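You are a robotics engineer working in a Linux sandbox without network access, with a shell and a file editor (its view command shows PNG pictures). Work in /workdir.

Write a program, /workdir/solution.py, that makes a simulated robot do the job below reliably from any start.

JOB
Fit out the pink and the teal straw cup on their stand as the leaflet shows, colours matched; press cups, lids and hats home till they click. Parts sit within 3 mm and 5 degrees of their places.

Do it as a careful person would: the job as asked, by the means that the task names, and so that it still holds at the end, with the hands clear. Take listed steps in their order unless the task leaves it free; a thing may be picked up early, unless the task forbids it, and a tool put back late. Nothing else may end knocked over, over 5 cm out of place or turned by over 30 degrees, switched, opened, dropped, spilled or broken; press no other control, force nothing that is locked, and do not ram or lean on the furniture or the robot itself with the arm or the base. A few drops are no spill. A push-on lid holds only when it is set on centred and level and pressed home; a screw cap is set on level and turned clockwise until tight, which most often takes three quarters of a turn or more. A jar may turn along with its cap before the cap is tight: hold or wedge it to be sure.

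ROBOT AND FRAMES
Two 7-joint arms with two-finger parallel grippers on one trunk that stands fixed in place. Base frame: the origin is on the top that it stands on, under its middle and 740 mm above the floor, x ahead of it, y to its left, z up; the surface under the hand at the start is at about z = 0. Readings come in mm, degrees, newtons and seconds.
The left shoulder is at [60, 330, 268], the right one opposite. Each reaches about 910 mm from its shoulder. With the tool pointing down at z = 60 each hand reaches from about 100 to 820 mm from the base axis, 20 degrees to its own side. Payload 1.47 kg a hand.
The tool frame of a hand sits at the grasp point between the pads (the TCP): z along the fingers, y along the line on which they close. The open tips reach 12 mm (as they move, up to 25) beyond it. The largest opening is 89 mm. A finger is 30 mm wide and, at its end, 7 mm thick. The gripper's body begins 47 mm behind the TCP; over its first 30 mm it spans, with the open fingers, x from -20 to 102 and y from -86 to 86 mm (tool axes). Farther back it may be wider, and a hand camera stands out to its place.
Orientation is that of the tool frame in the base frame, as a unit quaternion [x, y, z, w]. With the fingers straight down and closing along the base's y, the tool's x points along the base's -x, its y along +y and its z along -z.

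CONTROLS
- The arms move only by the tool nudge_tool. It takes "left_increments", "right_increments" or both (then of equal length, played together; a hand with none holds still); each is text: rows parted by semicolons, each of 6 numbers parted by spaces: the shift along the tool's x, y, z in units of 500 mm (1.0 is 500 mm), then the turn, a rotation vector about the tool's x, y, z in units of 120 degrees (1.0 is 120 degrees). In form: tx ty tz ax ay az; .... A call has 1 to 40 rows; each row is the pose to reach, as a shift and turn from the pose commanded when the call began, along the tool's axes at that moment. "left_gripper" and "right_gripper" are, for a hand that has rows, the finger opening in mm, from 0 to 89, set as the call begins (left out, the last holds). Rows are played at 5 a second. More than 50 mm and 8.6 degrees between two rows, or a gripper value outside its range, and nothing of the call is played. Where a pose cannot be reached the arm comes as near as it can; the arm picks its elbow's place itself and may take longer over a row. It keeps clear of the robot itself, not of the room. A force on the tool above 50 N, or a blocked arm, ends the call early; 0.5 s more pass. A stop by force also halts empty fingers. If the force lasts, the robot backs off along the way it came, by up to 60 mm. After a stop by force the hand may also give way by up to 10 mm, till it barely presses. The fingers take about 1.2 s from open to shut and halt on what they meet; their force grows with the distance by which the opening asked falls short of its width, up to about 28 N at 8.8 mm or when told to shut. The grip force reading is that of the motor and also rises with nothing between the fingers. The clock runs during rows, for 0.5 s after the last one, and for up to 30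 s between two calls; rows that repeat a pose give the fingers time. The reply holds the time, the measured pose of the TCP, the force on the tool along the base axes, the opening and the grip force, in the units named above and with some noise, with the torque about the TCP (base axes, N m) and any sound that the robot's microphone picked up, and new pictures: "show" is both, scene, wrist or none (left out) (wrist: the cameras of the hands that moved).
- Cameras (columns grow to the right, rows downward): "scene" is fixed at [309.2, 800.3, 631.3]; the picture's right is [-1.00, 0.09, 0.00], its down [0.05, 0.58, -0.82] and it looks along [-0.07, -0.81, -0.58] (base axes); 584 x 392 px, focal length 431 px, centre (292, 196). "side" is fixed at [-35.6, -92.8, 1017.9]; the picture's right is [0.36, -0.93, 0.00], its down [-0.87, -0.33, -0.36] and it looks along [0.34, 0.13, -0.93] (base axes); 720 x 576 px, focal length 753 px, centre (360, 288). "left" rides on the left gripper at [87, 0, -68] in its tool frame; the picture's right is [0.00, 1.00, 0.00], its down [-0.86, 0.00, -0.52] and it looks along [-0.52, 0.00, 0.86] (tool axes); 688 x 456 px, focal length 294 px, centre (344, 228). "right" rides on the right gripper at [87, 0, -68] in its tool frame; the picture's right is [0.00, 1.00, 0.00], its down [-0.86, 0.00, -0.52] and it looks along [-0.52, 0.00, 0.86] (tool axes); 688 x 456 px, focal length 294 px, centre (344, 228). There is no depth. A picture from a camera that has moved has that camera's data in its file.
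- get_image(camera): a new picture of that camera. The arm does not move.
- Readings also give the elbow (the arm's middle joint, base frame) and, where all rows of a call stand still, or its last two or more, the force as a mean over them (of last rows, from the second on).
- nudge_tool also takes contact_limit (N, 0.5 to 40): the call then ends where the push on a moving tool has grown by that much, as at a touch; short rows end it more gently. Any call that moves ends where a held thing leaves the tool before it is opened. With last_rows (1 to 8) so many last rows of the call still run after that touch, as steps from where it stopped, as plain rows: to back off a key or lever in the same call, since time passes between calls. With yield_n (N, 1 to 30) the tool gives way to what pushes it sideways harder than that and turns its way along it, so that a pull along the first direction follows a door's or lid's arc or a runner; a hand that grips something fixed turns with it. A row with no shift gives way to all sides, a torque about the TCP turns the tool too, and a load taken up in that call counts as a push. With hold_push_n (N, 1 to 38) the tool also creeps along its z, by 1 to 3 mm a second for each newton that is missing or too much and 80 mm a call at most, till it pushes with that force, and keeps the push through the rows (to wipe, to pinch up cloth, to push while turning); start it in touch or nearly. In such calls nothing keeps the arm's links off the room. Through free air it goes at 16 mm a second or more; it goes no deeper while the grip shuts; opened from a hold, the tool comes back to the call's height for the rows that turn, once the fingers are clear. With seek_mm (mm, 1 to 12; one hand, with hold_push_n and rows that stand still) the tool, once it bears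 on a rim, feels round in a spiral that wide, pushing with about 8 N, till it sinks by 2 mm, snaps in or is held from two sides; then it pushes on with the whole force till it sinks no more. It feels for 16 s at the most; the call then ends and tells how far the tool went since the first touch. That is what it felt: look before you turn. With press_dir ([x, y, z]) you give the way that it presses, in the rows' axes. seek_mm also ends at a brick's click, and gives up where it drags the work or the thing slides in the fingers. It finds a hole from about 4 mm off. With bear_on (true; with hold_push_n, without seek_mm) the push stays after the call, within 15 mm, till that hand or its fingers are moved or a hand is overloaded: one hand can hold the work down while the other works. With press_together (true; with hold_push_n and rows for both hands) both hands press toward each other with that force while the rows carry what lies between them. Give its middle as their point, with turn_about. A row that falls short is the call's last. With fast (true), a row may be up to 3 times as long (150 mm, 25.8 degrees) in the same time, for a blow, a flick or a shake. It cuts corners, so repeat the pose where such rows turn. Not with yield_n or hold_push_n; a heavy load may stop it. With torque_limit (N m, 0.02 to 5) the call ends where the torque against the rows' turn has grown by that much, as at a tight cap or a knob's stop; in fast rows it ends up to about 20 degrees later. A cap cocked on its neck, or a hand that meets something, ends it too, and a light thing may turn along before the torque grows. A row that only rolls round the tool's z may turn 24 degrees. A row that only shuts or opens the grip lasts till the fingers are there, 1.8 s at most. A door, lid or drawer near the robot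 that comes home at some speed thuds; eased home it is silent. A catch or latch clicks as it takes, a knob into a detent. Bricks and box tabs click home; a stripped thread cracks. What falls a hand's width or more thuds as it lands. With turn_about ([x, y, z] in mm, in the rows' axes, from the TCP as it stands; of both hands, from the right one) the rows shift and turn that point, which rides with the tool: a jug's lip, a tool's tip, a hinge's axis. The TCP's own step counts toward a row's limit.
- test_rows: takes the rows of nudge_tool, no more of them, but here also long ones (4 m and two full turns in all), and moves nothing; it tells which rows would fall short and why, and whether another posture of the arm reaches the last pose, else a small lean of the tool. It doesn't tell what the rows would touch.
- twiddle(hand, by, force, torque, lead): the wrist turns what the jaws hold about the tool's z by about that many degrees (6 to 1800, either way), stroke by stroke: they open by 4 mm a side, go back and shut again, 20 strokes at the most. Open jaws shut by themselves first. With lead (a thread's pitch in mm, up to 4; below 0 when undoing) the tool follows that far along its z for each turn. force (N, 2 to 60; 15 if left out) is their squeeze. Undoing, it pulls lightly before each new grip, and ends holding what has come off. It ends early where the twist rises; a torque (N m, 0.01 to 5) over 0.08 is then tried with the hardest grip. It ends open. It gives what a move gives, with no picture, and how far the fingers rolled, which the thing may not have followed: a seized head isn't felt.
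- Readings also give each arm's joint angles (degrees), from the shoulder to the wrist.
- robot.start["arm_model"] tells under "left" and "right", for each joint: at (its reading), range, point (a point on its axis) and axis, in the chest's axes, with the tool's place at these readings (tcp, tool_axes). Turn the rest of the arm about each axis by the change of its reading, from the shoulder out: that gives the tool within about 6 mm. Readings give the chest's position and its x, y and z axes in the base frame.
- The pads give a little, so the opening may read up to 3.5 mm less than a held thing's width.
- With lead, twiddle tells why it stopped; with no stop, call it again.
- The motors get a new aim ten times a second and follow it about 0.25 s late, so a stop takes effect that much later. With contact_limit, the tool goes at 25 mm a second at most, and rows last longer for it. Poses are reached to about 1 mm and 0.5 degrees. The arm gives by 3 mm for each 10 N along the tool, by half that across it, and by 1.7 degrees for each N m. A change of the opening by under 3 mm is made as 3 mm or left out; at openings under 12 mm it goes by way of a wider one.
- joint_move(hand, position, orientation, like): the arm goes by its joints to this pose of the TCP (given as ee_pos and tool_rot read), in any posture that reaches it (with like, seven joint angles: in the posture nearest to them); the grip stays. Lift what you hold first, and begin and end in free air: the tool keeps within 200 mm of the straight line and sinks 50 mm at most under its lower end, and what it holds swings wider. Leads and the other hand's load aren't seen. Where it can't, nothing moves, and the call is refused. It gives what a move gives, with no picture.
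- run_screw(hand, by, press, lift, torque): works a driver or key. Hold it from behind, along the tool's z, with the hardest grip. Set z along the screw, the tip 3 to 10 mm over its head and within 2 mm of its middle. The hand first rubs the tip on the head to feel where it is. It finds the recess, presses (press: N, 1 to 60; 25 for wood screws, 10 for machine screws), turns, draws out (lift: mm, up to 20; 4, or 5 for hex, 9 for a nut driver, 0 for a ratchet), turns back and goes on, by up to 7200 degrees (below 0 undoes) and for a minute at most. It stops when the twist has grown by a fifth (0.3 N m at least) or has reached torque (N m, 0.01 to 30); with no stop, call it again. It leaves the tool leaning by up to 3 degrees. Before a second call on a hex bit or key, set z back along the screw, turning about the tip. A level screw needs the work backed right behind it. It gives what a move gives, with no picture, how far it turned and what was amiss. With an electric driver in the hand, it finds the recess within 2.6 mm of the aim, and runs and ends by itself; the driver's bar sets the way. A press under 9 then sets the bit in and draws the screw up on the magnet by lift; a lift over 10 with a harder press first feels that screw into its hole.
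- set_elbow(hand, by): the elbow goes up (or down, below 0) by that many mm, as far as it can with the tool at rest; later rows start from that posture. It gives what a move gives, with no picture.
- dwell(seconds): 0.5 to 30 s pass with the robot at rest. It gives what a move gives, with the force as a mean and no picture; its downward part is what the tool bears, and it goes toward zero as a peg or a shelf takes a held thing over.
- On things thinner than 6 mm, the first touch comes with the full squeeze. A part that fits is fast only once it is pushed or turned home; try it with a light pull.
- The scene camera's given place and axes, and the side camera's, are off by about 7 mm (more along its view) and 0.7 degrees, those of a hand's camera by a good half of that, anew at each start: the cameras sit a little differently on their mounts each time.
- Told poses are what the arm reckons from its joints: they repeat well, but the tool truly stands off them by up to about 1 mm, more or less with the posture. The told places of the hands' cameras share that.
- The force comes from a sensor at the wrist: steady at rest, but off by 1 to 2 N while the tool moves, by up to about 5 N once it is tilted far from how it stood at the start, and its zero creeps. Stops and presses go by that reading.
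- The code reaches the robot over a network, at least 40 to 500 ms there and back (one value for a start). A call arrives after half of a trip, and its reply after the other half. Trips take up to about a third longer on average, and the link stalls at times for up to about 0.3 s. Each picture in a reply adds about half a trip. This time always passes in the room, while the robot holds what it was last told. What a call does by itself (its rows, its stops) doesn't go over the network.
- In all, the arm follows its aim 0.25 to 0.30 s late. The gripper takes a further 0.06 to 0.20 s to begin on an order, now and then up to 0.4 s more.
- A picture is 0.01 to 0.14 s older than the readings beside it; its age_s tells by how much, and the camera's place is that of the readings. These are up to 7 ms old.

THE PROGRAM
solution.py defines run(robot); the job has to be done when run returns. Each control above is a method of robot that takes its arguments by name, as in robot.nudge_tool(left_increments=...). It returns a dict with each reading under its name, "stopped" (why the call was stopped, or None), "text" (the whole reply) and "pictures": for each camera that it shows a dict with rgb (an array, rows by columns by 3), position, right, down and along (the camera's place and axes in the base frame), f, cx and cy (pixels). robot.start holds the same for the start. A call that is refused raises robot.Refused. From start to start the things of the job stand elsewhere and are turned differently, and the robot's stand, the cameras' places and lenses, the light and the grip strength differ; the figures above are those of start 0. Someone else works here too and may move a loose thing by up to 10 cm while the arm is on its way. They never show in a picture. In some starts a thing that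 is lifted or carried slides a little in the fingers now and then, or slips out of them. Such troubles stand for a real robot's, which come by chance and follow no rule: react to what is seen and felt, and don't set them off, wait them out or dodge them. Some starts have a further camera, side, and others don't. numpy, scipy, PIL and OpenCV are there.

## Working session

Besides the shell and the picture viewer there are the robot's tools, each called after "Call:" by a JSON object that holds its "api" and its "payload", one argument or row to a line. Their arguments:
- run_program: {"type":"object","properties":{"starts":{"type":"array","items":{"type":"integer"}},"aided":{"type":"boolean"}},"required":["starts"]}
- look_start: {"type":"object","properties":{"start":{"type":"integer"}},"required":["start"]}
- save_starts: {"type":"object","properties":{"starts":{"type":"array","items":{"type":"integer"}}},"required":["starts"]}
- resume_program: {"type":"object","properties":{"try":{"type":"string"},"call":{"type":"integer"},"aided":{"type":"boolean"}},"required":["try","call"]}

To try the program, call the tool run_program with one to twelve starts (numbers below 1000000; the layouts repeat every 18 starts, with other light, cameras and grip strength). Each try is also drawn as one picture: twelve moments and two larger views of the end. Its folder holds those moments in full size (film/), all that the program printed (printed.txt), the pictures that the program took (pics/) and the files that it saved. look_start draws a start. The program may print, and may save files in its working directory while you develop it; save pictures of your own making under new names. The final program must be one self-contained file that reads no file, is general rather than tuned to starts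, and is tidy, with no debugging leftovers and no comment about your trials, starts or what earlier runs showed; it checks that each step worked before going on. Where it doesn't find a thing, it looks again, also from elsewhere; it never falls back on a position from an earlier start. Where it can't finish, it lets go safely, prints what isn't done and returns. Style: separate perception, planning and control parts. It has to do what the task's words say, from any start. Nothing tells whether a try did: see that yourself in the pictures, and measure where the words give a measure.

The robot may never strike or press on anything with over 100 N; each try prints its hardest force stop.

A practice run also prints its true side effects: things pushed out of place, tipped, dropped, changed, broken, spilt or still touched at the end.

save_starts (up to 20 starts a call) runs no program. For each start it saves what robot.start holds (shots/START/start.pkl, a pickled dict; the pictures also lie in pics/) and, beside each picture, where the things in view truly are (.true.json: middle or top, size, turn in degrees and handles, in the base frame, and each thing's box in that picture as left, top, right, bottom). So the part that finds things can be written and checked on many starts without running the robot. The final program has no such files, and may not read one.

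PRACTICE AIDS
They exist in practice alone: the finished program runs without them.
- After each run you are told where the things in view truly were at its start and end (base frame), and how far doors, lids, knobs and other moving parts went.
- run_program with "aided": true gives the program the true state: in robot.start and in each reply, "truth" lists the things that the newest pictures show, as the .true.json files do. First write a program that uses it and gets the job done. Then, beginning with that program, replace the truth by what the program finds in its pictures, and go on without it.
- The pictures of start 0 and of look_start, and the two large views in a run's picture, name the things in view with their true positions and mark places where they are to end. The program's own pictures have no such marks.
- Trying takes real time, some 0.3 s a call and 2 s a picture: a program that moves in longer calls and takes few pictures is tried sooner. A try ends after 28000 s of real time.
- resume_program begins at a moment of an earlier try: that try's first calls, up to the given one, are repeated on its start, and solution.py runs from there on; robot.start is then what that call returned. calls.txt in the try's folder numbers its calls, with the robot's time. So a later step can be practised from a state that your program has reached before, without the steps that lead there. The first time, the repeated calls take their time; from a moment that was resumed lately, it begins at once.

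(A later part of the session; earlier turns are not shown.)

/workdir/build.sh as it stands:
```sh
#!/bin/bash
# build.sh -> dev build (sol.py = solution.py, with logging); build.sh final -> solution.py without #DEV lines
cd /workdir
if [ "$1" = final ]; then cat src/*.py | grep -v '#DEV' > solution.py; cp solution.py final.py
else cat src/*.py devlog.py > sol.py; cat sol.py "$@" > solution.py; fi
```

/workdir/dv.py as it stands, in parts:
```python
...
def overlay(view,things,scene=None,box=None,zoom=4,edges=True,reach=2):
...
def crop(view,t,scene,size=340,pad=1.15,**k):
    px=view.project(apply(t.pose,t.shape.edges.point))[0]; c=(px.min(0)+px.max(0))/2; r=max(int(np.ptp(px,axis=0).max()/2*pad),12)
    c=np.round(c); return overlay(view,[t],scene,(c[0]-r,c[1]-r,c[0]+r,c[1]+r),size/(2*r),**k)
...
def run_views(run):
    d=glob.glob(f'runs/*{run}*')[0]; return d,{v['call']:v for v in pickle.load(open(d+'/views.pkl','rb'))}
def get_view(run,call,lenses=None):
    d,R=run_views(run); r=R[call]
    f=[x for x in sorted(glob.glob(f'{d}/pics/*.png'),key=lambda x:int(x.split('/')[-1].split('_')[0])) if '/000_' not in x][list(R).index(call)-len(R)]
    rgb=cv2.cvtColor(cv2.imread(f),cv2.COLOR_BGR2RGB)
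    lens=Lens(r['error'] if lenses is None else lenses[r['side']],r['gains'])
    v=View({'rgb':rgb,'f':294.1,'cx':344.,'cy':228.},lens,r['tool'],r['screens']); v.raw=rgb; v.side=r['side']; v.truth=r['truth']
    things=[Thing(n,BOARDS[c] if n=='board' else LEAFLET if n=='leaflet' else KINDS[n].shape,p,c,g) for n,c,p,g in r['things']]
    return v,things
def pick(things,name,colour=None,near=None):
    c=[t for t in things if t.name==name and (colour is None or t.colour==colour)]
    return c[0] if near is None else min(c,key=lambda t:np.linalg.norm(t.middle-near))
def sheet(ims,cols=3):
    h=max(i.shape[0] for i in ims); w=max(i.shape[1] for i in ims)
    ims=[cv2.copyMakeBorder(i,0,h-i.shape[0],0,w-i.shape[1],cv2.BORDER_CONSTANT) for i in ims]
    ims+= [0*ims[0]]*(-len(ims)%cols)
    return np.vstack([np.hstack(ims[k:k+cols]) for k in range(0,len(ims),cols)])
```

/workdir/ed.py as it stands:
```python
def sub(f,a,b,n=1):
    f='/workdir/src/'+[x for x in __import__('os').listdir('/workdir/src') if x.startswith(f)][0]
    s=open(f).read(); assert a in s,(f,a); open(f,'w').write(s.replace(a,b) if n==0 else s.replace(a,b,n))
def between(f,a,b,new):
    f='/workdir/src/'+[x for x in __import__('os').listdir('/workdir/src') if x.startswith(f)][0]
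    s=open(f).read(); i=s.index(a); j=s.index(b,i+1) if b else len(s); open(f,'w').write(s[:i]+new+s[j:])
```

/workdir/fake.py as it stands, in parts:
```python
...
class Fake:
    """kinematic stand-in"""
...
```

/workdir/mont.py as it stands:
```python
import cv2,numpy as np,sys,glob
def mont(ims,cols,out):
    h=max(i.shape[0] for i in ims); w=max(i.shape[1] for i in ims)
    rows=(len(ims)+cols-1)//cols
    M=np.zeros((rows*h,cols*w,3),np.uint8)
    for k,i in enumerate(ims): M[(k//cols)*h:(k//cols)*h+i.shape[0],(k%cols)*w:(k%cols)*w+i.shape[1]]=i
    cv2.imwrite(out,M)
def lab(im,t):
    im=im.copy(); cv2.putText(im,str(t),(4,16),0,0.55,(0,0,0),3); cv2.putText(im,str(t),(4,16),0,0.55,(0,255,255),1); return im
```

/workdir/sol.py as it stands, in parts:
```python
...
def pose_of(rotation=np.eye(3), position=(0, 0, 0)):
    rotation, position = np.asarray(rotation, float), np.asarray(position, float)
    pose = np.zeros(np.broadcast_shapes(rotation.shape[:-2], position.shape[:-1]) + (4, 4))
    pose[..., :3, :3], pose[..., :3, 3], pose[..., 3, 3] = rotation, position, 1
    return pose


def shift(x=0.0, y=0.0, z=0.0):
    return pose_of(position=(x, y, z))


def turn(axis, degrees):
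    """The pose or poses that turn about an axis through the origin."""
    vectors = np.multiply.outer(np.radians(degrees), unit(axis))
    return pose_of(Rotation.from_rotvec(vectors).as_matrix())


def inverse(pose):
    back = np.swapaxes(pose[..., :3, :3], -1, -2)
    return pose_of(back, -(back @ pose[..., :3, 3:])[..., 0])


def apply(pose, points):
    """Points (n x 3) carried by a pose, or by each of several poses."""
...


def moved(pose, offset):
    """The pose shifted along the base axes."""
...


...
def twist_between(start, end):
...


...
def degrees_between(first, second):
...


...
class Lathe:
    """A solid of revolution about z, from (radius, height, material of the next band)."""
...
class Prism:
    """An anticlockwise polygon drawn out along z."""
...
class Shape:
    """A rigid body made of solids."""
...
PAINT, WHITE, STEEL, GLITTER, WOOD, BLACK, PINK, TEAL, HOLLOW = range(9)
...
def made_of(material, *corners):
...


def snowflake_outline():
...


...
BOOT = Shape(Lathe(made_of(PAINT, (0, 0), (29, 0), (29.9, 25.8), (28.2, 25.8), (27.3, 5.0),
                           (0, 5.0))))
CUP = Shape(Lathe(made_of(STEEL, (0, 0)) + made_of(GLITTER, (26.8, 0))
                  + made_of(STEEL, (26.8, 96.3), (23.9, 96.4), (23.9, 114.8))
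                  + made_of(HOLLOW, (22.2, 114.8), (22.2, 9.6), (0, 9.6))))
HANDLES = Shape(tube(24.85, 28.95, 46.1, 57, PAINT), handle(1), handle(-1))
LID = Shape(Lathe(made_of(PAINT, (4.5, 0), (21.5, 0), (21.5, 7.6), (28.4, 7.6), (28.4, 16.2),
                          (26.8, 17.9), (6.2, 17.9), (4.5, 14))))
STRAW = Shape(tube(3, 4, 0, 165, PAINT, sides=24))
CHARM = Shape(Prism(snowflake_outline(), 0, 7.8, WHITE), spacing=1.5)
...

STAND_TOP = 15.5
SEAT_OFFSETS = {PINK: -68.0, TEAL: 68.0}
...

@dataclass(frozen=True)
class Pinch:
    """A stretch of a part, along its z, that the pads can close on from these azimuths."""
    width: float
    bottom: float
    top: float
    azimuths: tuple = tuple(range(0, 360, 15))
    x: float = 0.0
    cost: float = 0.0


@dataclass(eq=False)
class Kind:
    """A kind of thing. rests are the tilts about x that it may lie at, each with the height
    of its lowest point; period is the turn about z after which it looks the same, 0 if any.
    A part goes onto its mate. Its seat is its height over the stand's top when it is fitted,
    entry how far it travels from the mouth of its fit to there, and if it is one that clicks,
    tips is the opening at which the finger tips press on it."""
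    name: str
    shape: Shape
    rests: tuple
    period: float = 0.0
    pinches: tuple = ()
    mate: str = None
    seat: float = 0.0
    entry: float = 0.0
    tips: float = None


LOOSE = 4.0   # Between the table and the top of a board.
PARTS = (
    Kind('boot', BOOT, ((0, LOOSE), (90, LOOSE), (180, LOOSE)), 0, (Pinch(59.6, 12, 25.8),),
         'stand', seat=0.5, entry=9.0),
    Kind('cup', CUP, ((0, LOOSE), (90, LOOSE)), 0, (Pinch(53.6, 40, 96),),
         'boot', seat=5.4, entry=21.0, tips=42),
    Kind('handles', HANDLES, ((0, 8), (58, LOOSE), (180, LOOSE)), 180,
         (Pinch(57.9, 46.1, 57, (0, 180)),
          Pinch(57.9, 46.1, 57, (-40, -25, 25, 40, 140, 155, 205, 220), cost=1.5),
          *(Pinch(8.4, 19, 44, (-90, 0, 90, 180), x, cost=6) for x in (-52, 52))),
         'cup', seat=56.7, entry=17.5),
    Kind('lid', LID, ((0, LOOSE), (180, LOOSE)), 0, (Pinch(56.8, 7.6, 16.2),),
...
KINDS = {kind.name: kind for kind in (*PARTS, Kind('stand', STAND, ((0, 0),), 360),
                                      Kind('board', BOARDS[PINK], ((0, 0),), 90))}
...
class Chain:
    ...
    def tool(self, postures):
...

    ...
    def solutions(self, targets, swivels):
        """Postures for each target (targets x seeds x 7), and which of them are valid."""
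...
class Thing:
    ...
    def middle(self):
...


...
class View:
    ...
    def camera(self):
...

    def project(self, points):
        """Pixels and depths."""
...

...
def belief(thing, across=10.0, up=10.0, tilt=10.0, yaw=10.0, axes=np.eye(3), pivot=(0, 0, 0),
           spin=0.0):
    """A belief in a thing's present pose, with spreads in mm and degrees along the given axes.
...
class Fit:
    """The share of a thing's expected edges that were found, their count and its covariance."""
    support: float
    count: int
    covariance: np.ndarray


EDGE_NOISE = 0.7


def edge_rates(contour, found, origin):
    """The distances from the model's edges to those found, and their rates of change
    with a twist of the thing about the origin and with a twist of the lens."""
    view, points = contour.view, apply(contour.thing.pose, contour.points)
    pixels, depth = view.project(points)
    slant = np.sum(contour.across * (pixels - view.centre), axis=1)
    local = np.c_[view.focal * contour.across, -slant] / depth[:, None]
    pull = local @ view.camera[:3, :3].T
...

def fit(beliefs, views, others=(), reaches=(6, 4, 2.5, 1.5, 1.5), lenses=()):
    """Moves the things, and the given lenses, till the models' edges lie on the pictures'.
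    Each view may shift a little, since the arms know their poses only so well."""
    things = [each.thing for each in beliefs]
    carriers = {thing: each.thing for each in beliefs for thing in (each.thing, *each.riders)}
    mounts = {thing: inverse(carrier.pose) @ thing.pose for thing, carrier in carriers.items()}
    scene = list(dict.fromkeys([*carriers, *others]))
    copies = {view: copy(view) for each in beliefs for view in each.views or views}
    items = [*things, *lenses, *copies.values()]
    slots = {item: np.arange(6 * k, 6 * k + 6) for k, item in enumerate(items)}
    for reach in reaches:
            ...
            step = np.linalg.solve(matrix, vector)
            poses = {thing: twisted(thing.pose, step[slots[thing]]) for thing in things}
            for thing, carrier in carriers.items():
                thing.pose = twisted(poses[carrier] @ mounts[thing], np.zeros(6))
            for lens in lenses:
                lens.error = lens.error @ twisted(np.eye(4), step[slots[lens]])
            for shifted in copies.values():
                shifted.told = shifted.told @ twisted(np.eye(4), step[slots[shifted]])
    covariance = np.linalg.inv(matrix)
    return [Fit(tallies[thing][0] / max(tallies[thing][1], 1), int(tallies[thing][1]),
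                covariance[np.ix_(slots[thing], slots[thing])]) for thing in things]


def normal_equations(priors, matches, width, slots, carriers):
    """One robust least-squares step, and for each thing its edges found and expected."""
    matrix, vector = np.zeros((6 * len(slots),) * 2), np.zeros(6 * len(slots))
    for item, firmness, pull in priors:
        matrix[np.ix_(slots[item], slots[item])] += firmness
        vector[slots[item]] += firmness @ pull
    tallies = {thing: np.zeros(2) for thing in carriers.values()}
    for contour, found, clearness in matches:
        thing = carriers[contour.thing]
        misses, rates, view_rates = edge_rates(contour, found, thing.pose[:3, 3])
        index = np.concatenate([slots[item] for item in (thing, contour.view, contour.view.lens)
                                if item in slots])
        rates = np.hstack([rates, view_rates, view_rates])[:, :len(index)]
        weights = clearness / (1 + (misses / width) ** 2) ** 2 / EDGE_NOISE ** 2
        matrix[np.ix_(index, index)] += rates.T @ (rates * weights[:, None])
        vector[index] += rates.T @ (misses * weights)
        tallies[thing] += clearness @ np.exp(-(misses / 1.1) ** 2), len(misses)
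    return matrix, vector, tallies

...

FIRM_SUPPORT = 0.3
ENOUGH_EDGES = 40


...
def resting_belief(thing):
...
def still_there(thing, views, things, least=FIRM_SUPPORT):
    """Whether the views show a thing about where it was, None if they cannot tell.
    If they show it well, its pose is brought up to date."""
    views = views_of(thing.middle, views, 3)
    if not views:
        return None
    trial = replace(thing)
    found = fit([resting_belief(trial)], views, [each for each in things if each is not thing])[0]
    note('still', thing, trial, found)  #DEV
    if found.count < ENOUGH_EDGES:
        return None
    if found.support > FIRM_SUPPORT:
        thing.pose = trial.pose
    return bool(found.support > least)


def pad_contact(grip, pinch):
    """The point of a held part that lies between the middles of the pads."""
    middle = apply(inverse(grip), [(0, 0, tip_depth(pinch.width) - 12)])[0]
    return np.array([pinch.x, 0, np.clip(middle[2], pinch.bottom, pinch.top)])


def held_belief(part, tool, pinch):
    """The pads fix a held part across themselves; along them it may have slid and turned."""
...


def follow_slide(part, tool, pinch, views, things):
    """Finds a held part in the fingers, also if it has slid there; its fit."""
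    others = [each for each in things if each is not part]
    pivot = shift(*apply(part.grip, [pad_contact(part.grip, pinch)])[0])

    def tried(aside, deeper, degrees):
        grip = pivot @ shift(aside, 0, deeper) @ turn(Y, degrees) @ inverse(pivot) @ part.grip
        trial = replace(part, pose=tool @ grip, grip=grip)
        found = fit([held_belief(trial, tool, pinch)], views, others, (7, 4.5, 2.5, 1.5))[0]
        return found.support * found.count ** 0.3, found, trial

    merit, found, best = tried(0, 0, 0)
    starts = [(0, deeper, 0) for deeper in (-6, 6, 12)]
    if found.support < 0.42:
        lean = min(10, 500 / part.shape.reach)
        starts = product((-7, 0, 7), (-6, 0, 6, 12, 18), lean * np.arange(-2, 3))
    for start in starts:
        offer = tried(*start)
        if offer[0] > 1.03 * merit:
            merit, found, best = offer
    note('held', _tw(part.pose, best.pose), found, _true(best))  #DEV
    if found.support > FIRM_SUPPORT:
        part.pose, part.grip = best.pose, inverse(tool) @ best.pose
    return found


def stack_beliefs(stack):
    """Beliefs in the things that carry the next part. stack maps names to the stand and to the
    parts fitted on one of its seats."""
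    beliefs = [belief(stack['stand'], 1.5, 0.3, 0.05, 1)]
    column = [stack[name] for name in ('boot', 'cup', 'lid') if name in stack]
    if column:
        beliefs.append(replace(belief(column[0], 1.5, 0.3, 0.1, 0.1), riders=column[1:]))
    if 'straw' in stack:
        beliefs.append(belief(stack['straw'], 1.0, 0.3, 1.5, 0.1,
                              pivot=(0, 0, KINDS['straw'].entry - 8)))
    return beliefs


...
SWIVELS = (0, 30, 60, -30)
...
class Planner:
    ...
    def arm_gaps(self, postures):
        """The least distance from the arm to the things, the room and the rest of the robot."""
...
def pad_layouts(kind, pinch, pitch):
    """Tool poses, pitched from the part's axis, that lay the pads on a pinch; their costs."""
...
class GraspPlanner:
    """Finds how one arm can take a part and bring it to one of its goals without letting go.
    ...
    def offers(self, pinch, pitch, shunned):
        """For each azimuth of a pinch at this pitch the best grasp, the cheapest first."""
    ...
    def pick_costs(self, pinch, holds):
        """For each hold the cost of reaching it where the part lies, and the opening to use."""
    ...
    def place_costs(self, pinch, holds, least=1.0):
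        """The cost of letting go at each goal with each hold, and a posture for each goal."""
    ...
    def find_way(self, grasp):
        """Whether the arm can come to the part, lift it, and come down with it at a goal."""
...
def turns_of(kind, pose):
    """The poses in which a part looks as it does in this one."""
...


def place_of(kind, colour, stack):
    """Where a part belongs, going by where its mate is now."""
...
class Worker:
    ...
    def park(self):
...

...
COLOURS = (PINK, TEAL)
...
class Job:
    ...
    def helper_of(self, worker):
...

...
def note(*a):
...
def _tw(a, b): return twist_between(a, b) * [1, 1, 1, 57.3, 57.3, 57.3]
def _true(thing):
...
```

View /workdir/v/a.png

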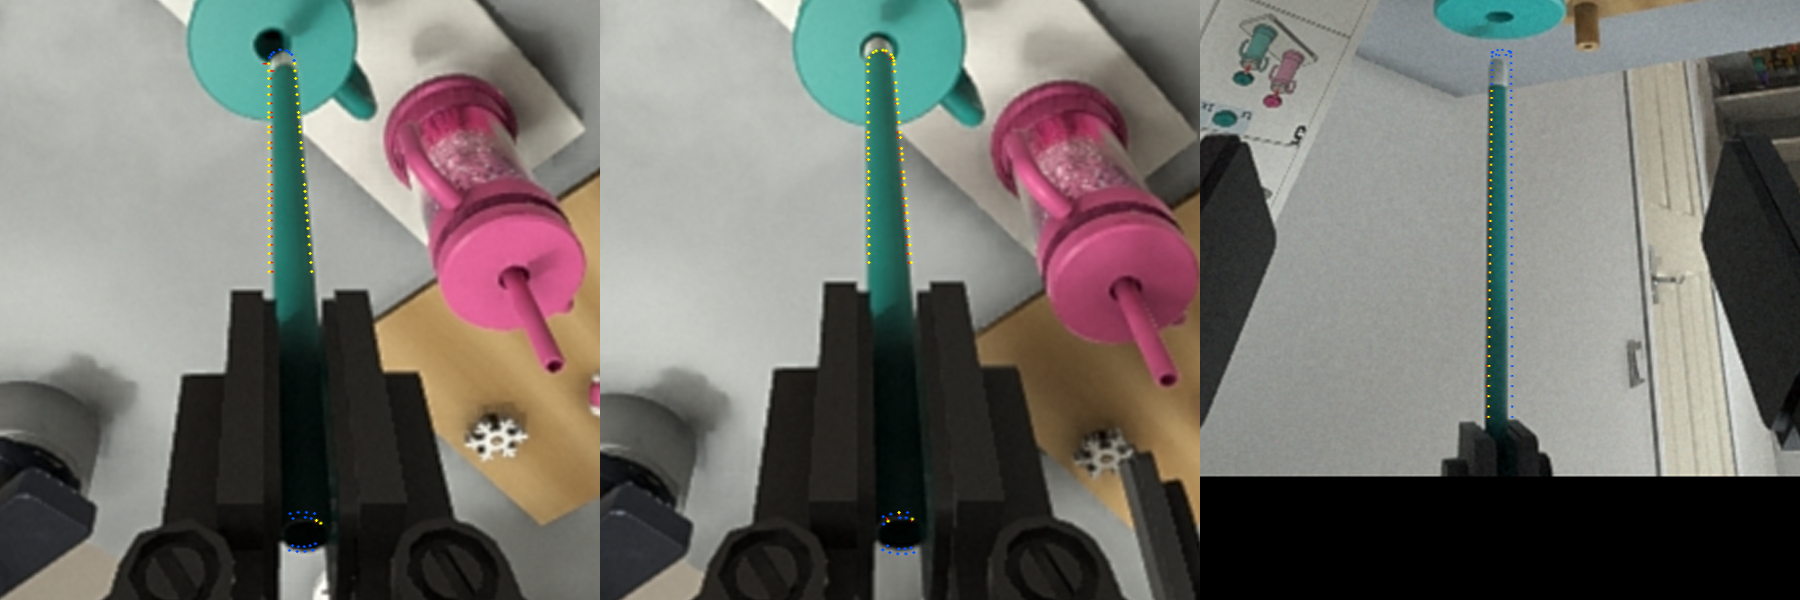

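```bash
cd /workdir; grep -E '^#(3[3-9]|4[01]) ' runs/014_start4/replies.txt | cut -c1-200; cat > t.py <<'E'
from dv import *
ims=[]
for run,cs,col in (('014_start16',(662,664),PINK),('014_start16',(787,789),TEAL)):
    V=[get_view(run,c)[0] for c in cs]; th=get_view(run,cs[1])[1]
    hat=pick(th,'hat',col); hat.pose=moved(hat.pose,Z*2.3)
    for r in ((6,4,2.5,1.5,1.5),)*2: f=fit([belief(hat,3,3,3,0.1)],V,th,r)
    print(hat.middle,f[0].support,[np.linalg.norm(v.camera[:3,3]-hat.middle) for v in V])
    for v in V:
        h2=replace(hat); fit([belief(h2,20,20,0.5,0.1)],[v],[t for t in th if t is not hat]); d=np.linalg.norm(v.camera[:3,3]-h2.middle)/np.linalg.norm(v.camera[:3,3]-hat.middle); print('ratio',d)
        ims.append(crop(v,hat,th,size=500,pad=1.3,edges=False))
d,R=run_views('014_start16'); print([c for c in R if 480<c<540])
for c in (489,491):
    v,th=get_view('014_start16',c); th=get_view('014_start16',491)[1]; s=pick(th,'straw',PINK)
    p=v.project(apply(s.pose,[(0,0,6)]))[0][0]
    ims.append(overlay(v,[],th,(p[0]-25,p[1]-25,p[0]+25,p[1]+25),10))
    print(np.linalg.norm(v.camera[:3,3]-s.pose[:3,3]), v.project(apply(s.pose,[(0,0,0),(0,0,12)]))[0]-np.round(p-25))
cv2.imwrite('v/a.png',sheet(ims,3))
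E
python t.py
```

```text
#33 nudge_tool {'right_increments': '1 rows to [0.8, -0.5, 4.6, -0.0, -0.0, 0.0]'} 65.6 [427.8, -165.4, 82.2] [0.3, -0.1, -0.2] [0.02, 0.04, 0.0] 77.9 0.1  []
#34 nudge_tool {'contact_limit': 5.0, 'right_increments': '8 rows to [0.0, 0.0, 40.0, -0.0, 0.0, -0.0]'} 68.0 [427.8, -165.4, 42.3] [0.1, 0.1, -0.1] [0.0, 0.0, -0.01] 77.9 0.0  []
#35 dwell {'seconds': 0.5} 69.1 [427.7, -165.4, 42.3] [0.1, 0.1, -0.2] [-0.01, 0.01, 0.0] 77.9 0.0  []
#36 nudge_tool {'right_increments': '2 rows to [0.0, 0.0, 0.0, 0.0, 0.0, 0.0]', 'right_gripper': 49.6} 70.7 [427.7, -165.4, 42.4] [-0.1, 0.0, 0.3] [0.0, 0.03, 0.0] 59.2 23.6  []
#37 dwell {'seconds': 0.5} 71.8 [427.7, -165.4, 42.4] [0.0, 0.0, 0.3] [0.0, 0.03, -0.01] 59.2 23.6  []
#38 nudge_tool {'contact_limit': 14, 'right_increments': '10 rows to [-0.0, 0.0, -50.0, -0.0, -0.0, -0.0]'} 74.5 [427.6, -166.0, 92.9] [0.1, 0.2, -0.5] [-0.02, 0.02, -0.01] 58.8 22.8  []
#39 nudge_tool {'right_increments': '4 rows to [-0.0, 0.0, -91.5, -0.0, -0.0, -0.0]'} 75.9 [427.8, -165.5, 183.8] [0.4, 0.1, -0.3] [-0.02, 0.05, 0.0] 58.8 23.4  []
#40 joint_move {'hand': 'right'} 77.4 [302.1, -60.8, 183.5] [0.1, 0.3, -0.6] [-0.04, 0.01, -0.01] 58.8 22.0  []
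#41 dwell {'seconds': 0.5} 78.5 [303.1, -61.0, 183.5] [0.0, 0.3, -0.6] [-0.04, -0.01, -0.01] 58.8 22.2  []
[274.79575067 113.87006754 198.99307036] 0.579642303376318 [np.float64(138.27237536253892), np.float64(241.58765631480938)]
ratio 0.978366419757505
ratio 0.9959115140177084
[329.59016731  -8.39002948 199.04947405] 0.49934061846281913 [np.float64(129.39091050642588), np.float64(248.1948373491832)]
ratio 0.9702607993086988
ratio 1.010077675593359
[483, 489, 491, 498, 500, 508, 512, 524, 530, 532]
242.75541017175328 [[25.46600121 22.29439049]
 [25.43763758 28.57561661]]
234.1929090681983 [[24.30294877 32.35614089]
 [24.982033   17.76915402]]
```

View /workdir/v/a.png

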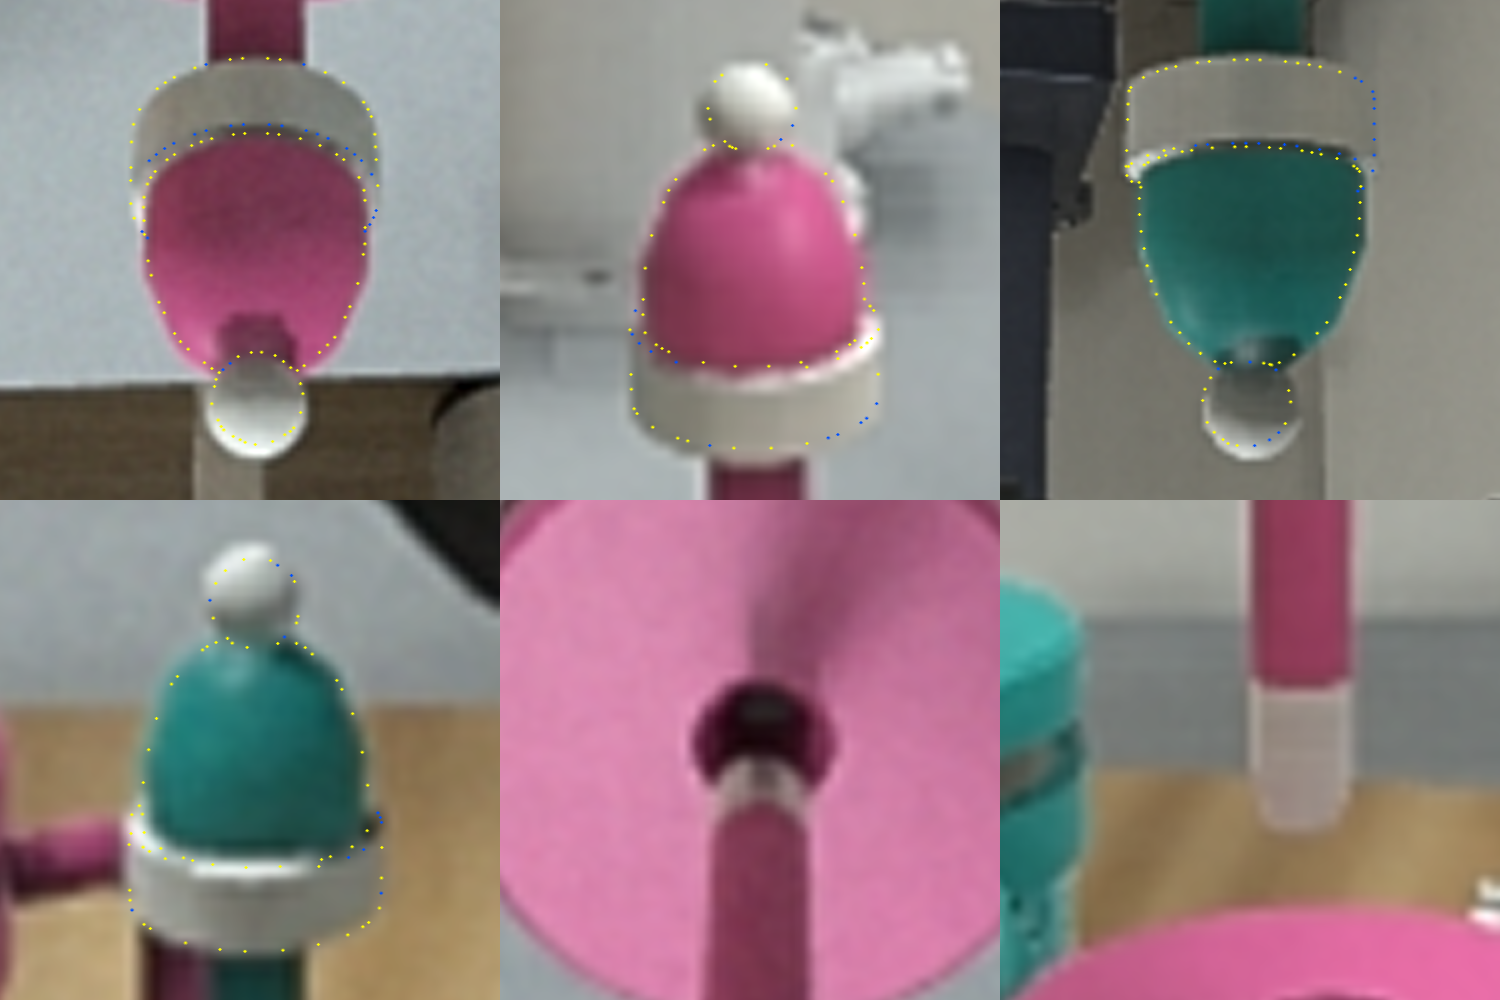

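```bash
cd /workdir; cat fake.py tr.py | head -60; cat > t.py <<'E'
from dv import *
from fake import Fake
for s in (9,3,4):
    d,R=run_views(f'014_start{s}'); c=max(R)
    v,th=get_view(f'014_start{s}',c)
    job=Job(Fake(s,M)); W=job.world; W.things=th; W.safe_height=125; job.stand=pick(th,'stand')
    job.stacks={col:{'stand':job.stand,**{t.name:t for t in th if t.colour==col and t.name not in('board','hat')}} for col in COLOURS}
    col=TEAL if s==9 else PINK
    w=job.left if col==TEAL else job.right; job.helper_of(w).park()
    kind=KINDS['charm']; part=min([t for t in th if t.name=='charm' and t.middle[2]<50],key=lambda t:t.middle[1]*(1 if col==PINK else -1))
    goals=turns_of(kind,place_of(kind,col,job.stacks[col]))
    print(s,part.middle,goals[0][:3,3],degrees_between(goals[0][:3,2],Z),job.stacks[col]['lid'].middle)
    G=GraspPlanner(w.planner,part,goals,50); pinch=kind.pinches[0]
    for pitch in (0,15):
        L,lc=pad_layouts(kind,pinch,pitch)
        print(pitch,lc.round(1),G.pick_costs(pinch,L)[0].round(1),G.place_costs(pinch,L)[0].min(0).round(1),[(round(o.cost,1),G.find_way(o)) for o in G.offers(pinch,pitch,[])])
E
python t.py
```

```text
import pickle,numpy as np,sys,time
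from scipy.spatial.transform import Rotation as Rot
class Fake:
    """kinematic stand-in"""
    class Refused(Exception): pass
    def __init__(s,i,M):
        s.M=M; s.start=pickle.load(open(f'shots/{i}/start.pkl','rb')); s.ch={h:M.Chain(s.start['arm_model'][h],s.start['chest position'],h) for h in('left','right')}
        s.q={h:s.ch[h].rest.copy() for h in s.ch}; s.w={h:88.7 for h in s.ch}; s.n=0
    def reply(s):
        s.n+=1; o={'text':'','stopped':None,'time':s.n}
        for h in s.ch:
            T=s.ch[h].tool(s.q[h])[0]; o[h+'_ee_pos']=T[:3,3]; o[h+'_tool_rot']=Rot.from_matrix(T[:3,:3]).as_quat(); o[h+'_joint angles']=np.degrees(s.q[h]); o[h+'_contact_force']=[0,0,0]; o[h+'_gripper_width']=s.w[h]
        return o
    def joint_move(s,hand,position,orientation,like): s.q[hand]=np.radians(like); return s.reply()
    def dwell(s,seconds): return s.reply()
    def get_image(s,camera): return {'pictures':s.start['pictures']}
    def nudge_tool(s,**k):
        for h in s.ch:
            if h+'_increments' in k:
                T=s.ch[h].tool(s.q[h])[0]
                for row in k[h+'_increments'].split(';'):
                    r=np.array(row.split(),float); G=T@s.M.pose_of(Rot.from_rotvec(r[3:]*120,degrees=True).as_matrix(),r[:3]*500)
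                    s.q[h]=s.ch[h].solve(s.q[h][None],G[None],10)[0][0]
                s.w[h]=k.get(h+'_gripper',s.w[h])
        return s.reply()
if __name__=='__main__':
    import solution as M
    for i in sys.argv[1:]:
        t=time.time(); M.run(Fake(int(i),M)); print('==',i,time.time()-t)
import json,glob,sys
def truth(i):
    out=[]
    for f in sorted(glob.glob(f'shots/{i}/pics/*.true.json')):
        for t in json.load(open(f))['things']:
            if not any(o['name']==t['name'] and o['centre']==t['centre'] for o in out): out.append(t)
    return sorted(out,key=lambda t:(t['name'].split()[-1],t['name']))
if __name__=='__main__':
    T={i:truth(i) for i in range(18)}
    for key in ['stand','leaflet','boot','cup','ring','lid','straw','charm','hat']:
        print('==',key)
        for i in range(18):
            print(i,' | '.join(f"{t['name'][:4]} {[int(x) for x in t['centre']]} y{int(t['yaw'])} t{t['tilt']}" for t in T[i] if t['name'].split()[-1]==key), set(tuple(t['size']) for t in T[i] if t['name'].split()[-1]==key) if i in(0,1,2) else '')
9 [248.46033365 340.75544215  21.19828072] [360.90483577 126.76624728 145.58913073] 2.5139221505048486 [362.36214557 128.1737284  136.75      ]
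0 [1.4 0.7 0.2 0.1 0.  0.  0.  0. ] [0.  0.  0.  0.  0.1 0.7 inf inf] [inf inf inf inf inf inf inf inf] []
15 [1.4 0.8 0.2 0.1 0.  0.  0.  0. ] [0.  0.1 0.1 0.3 1.2 inf inf inf] [inf inf inf inf inf inf inf inf] []
3 [ 237.2157944  -269.31932749   20.81004534] [356.24998015  -5.94285841 145.69377707] 0.5955398897382035 [356.05320089  -4.89599692 136.75      ]
0 [1.4 0.7 0.2 0.1 0.  0.  0.  0. ] [0.  0.  0.  0.  0.1 0.7 inf inf] [2.3 inf inf inf inf inf inf inf] [(np.float64(inf), False), (np.float64(inf), False), (np.float64(inf), False), (np.float64(inf), False), (np.float64(inf), False), (np.float64(inf), False)]
15 [1.4 0.8 0.2 0.1 0.  0.  0.  0. ] [0.  0.1 0.1 0.4 1.3 inf inf inf] [inf inf inf inf inf inf inf inf] []
4 [ 235.93346272 -269.26161152   21.21917852] [301.97855768 -60.50628425 145.69438201] 0.5658528726653388 [301.93851149 -59.70958156 136.75      ]
0 [1.4 0.7 0.2 0.1 0.  0.  0.  0. ] [0.  0.  0.  0.  0.1 0.7 inf inf] [2.9 inf inf inf inf inf inf inf] [(np.float64(inf), False), (np.float64(inf), False), (np.float64(inf), False), (np.float64(inf), False), (np.float64(inf), False), (np.float64(inf), False)]
15 [1.4 0.8 0.2 0.1 0.  0.  0.  0. ] [0.  0.1 0.1 0.3 1.2 inf inf inf] [inf inf inf inf inf inf inf inf] []
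```

```bash
cd /workdir; cat >> t.py <<'E'
    L,lc=pad_layouts(kind,pinch,0); tools=part.pose@turn(Z,pinch.azimuths)@L[0]
    ch=w.arm.chain; print(np.degrees(ch.low),np.degrees(ch.high))
    o,valid=ch.solutions(tools,SWIVELS); print(valid.sum(1))
    for k in range(2):
        miss=np.linalg.norm(twist_between(ch.tool(o[k]),tools[k])[:,:3],axis=1)
        for q,m,g in list(zip(o[k],miss,w.planner.arm_gaps(o[k])))[::5]: print(np.degrees(q).round(),m.round(1),g.round())
E
python t.py | tail -24
```

```text
15 [1.4 0.8 0.2 0.1 0.  0.  0.  0. ] [0.  0.1 0.1 0.4 1.3 inf inf inf] [inf inf inf inf inf inf inf inf] []
[-175. -116. -175.   -3. -175.  -95. -175.] [175. 118. 175. 181. 175. 178. 175.]
[0 0 0 0 0 0]
[  19.  -40.    0. -175.    0.   35.  169.] 0.0 -19.0
[   4.  -42.   30. -176.   32.   39.  150.] 0.0 12.0
[ -16.  -55.   60. -179.   60.   54.  133.] 0.0 1.0
[  34.  -42.  -30. -176.  -32.   39. -173.] 0.0 -83.0
[  19.  -40.    0. -175.    0.   35.  109.] 0.0 -19.0
[   4.  -42.   30. -176.   32.   39.   90.] 0.0 12.0
[ -16.  -55.   60. -179.   60.   54.   73.] 0.0 1.0
[  34.  -42.  -30. -176.  -32.   39.  127.] 0.0 -82.0
4 [ 235.93346272 -269.26161152   21.21917852] [301.97855768 -60.50628425 145.69438201] 0.5658528726653388 [301.93851149 -59.70958156 136.75      ]
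0 [1.4 0.7 0.2 0.1 0.  0.  0.  0. ] [0.  0.  0.  0.  0.1 0.7 inf inf] [2.9 inf inf inf inf inf inf inf] [(np.float64(inf), False), (np.float64(inf), False), (np.float64(inf), False), (np.float64(inf), False), (np.float64(inf), False), (np.float64(inf), False)]
15 [1.4 0.8 0.2 0.1 0.  0.  0.  0. ] [0.  0.1 0.1 0.3 1.2 inf inf inf] [inf inf inf inf inf inf inf inf] []
[-175. -116. -175.   -3. -175.  -95. -175.] [175. 118. 175. 181. 175. 178. 175.]
[0 0 0 0 0 0]
[  19.  -41.    0. -175.   -0.   35.  169.] 0.0 -21.0
[   4.  -42.   30. -176.   32.   39.  151.] 0.0 11.0
[ -16.  -55.   60. -179.   61.   55.  133.] 0.0 0.0
[  34.  -42.  -30. -176.  -32.   39. -173.] 0.0 -84.0
[  19.  -41.    0. -175.   -0.   35.  109.] 0.0 -21.0
[   4.  -42.   30. -176.   32.   39.   91.] 0.0 11.0
[ -16.  -55.   60. -179.   61.   55.   73.] 0.0 0.0
[  34.  -42.  -30. -176.  -32.   39.  127.] 0.0 -84.0
```

```bash
cd /workdir; cat > e1.py <<'E'
from ed import *
# models
between('20',"STRAW = Shape(","STAND_TOP =",'''STRAW = Shape(Lathe(made_of(WHITE, (2, 0), (2.8, 0), (4, 5))
                    + made_of(PAINT, (4, 12), (4, 165), (3, 165), (3, 12)), sides=24))
CHARM = Shape(Prism(snowflake_outline(), 0, 7.8, WHITE), spacing=1.5)
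HAT = Shape(Lathe(made_of(WHITE, (4.9, 0), (9.55, 0), (9.55, 6.2))
                  + made_of(PAINT, (8.65, 6.2), (8.5, 10), (7.8, 14), (6.55, 17.3), (4.4, 20.1))
                  + made_of(WHITE, (1.9, 21.4), (3.15, 22.8), (3.5, 24.5), (2.9, 26.3),
                            (1.5, 27.5), (0, 27.9))
                  + made_of(PAINT, (0, 10), (4.3, 10)), sides=32), spacing=1.5)

''')
between('20',"@dataclass(eq=False)\nclass Kind","KINDS =",'''@dataclass(frozen=True)
class Purchase:
    """Where the finger tips go to press a part home: the height on the part, and the opening.
    If they grip, that is the width which they close on."""
    height: float
    opening: float
    grips: bool


@dataclass(eq=False)
class Kind:
    """A kind of thing. rests are the tilts about x that it may lie at, each with the height
    of its lowest point; period is the turn about z after which it looks the same, 0 if any.
    A part goes onto its mate. Its seat is its height over the stand's top when it is fitted,
    entry how far it travels from the mouth of its fit to there. One that clicks has a purchase."""
    name: str
    shape: Shape
    rests: tuple
    period: float = 0.0
    pinches: tuple = ()
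    mate: str = None
    seat: float = 0.0
    entry: float = 0.0
    purchase: Purchase = None


LOOSE = 4.0   # Between the table and the top of a board.
PARTS = (
    Kind('boot', BOOT, ((0, LOOSE), (90, LOOSE), (180, LOOSE)), 0, (Pinch(59.6, 12, 25.8),),
         'stand', seat=0.5, entry=9.0),
    Kind('cup', CUP, ((0, LOOSE), (90, LOOSE)), 0, (Pinch(53.6, 40, 96),),
         'boot', seat=5.4, entry=21.0, purchase=Purchase(98, 47.8, grips=True)),
    Kind('handles', HANDLES, ((0, 8), (58, LOOSE), (180, LOOSE)), 180,
         (Pinch(57.9, 46.1, 57, (0, 180)),
          Pinch(57.9, 46.1, 57, (-40, -25, 25, 40, 140, 155, 205, 220), cost=1.5),
          *(Pinch(8.4, 19, 44, (-90, 0, 90, 180), x, cost=6) for x in (-52, 52))),
         'cup', seat=56.2, entry=18.0),
    Kind('lid', LID, ((0, LOOSE), (180, LOOSE)), 0, (Pinch(56.8, 7.6, 16.2),),
         'cup', seat=112.3, entry=7.6, purchase=Purchase(17.9, 30, grips=False)),
    Kind('straw', STRAW, ((0, 8), (90, LOOSE)), 0, (Pinch(8, 128, 165),),
         'lid', seat=15.0, entry=115.0),
    Kind('charm', CHARM, ((0, 17), (0, LOOSE)), 60,
         (Pinch(37.9, 0, 7.8, tuple(range(0, 360, 60))),), 'straw', seat=130.2, entry=50.0),
    Kind('hat', HAT, ((0, LOOSE), (70, LOOSE), (106, LOOSE)), 0, (Pinch(19, 0, 6.2),),
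         'straw', seat=169.7, entry=10.0, purchase=Purchase(-2, 19, grips=True)))
''')
# fitting
sub('40','''    covariance: np.ndarray


EDGE''','''    covariance: np.ndarray

    @property
    def merit(self):
        return self.support * self.count ** 0.3

    def refutes(self, least):
        """Whether many edges should have shown, and no more than this share did."""
        return self.count >= ENOUGH_EDGES and self.support <= least


ENOUGH_EDGES = 40
EDGE''')
sub('40','''def fit(beliefs, views, others=(), reaches=(6, 4, 2.5, 1.5, 1.5), lenses=()):
    """Moves the things, and the given lenses, till the models' edges lie on the pictures'.
    Each view may shift a little, since the arms know their poses only so well."""''','''def fit(beliefs, views, others=(), reaches=(6, 4, 2.5, 1.5, 1.5), lenses=(), keep_shifts=False):
    """Moves the things, and the given lenses, till the models' edges lie on the pictures'.
    Each view may shift a little, since the arms know their poses only so well."""''')
sub('40','''    covariance = np.linalg.inv(matrix)
''','''    if keep_shifts:
        for view, shifted in copies.items():
            view.told = shifted.told
    covariance = np.linalg.inv(matrix)
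''')
sub('40','''def normal_equations(''','''def fit_widely(expected, motions, views, others):
    """Fits a thing from where it is expected and from where each motion would bring it.
    It is left at the best result, the first if that is about as good."""
    things = (expected.thing, *expected.riders)
    starts, results = [thing.pose for thing in things], []
    for motion in (np.eye(4), *motions):
        for thing, start in zip(things, starts):
            thing.pose = motion @ start
        found = fit([replace(expected, pose=motion @ expected.pose)], views, others,
                    (6, 4, 2.5, 1.5))[0]
        results.append((found.merit * (1 if results else 1.04), found,
                        [thing.pose for thing in things]))
    _, found, poses = max(results, key=lambda result: result[0])
    for thing, pose in zip(things, poses):
        thing.pose = pose
    return found


def ring_of(radius, count=6):
    """Level shifts to all sides."""
    angles = np.arange(count) * 2 * np.pi / count
    return pose_of(position=radius * np.c_[np.cos(angles), np.sin(angles), 0 * angles])


def normal_equations(''')
sub('47','ENOUGH_EDGES = 40\n','')
between('47',"    trial = replace(thing)\n","def pad_contact",'''    others, trial = [each for each in things if each is not thing], replace(thing)
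    found = fit([resting_belief(trial)], views, others)[0]
    if found.refutes(GOOD_SUPPORT):
        trial = replace(thing)
        found = fit_widely(resting_belief(trial), ring_of(5), views, others)
    note('still', thing, trial, found)  #DEV
    if found.count < ENOUGH_EDGES:
        return None
    if found.support > FIRM_SUPPORT:
        thing.pose = trial.pose
    return not found.refutes(least)


''')
sub('47','FIRM_SUPPORT = 0.3\n','FIRM_SUPPORT, GOOD_SUPPORT = 0.3, 0.42\n')
between('47',"    others = [each for each in things if each is not part]\n    pivot","def stack_beliefs",'''    others, trial = [each for each in things if each is not part], replace(part)
    pivot = tool @ shift(*apply(part.grip, [pad_contact(part.grip, pinch)])[0])
    lean = min(11, 400 / part.shape.reach)
    for leans in ((0,), (-lean, lean), lean * np.array([-4, -3, -2, 0, 2, 3, 4])):
        motions = [pivot @ shift(aside, 0, deeper) @ turn(Y, degrees) @ inverse(pivot)
                   for aside, deeper, degrees in product((-6, 0, 6), (-6, 0, 6, 12), leans)]
        found = fit_widely(held_belief(trial, tool, pinch), motions, views, others)
        if found.support > 0.55:
            break
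    note('held', _tw(part.pose, trial.pose), found, _true(trial))  #DEV
    if found.support > FIRM_SUPPORT:
        part.pose, part.grip = trial.pose, inverse(tool) @ trial.pose
    return found


''')
E
python e1.py; ./build.sh; cat > t.py <<'E'
from dv import *
for run,cs,col in (('014_start16',(662,664),PINK),('014_start16',(787,789),TEAL)):
    V=[get_view(run,c)[0] for c in cs]; th=get_view(run,cs[1])[1]
    hat=pick(th,'hat',col); hat.pose=moved(hat.pose,Z*2.3)
    for r in ((6,4,2.5,1.5,1.5),)*2: f=fit([belief(hat,3,3,3,0.1)],V,th,r)
    print(hat.middle,hat.pose[2,3],f[0].support,[np.linalg.norm(v.camera[:3,3]-hat.middle) for v in V])
    for v in V:
        h2=replace(hat); fit([belief(h2,20,20,0.5,0.1)],[v],[t for t in th if t is not hat]); d=np.linalg.norm(v.camera[:3,3]-h2.middle)/np.linalg.norm(v.camera[:3,3]-hat.middle); print('ratio',d)
E
python t.py
```

```text
[274.36495322 113.88629085 198.96959831] 185.02103534877145 0.5941392591556829 [np.float64(138.64304213936376), np.float64(241.78383932569028)]
ratio 0.9997149415008253
ratio 1.012612652120661
[329.59439719  -8.43957308 199.28534123] 185.3423640009204 0.5232696636093432 [np.float64(129.35305882823107), np.float64(248.05715072076976)]
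ratio 0.992071877546175
ratio 1.0196160515964083
```

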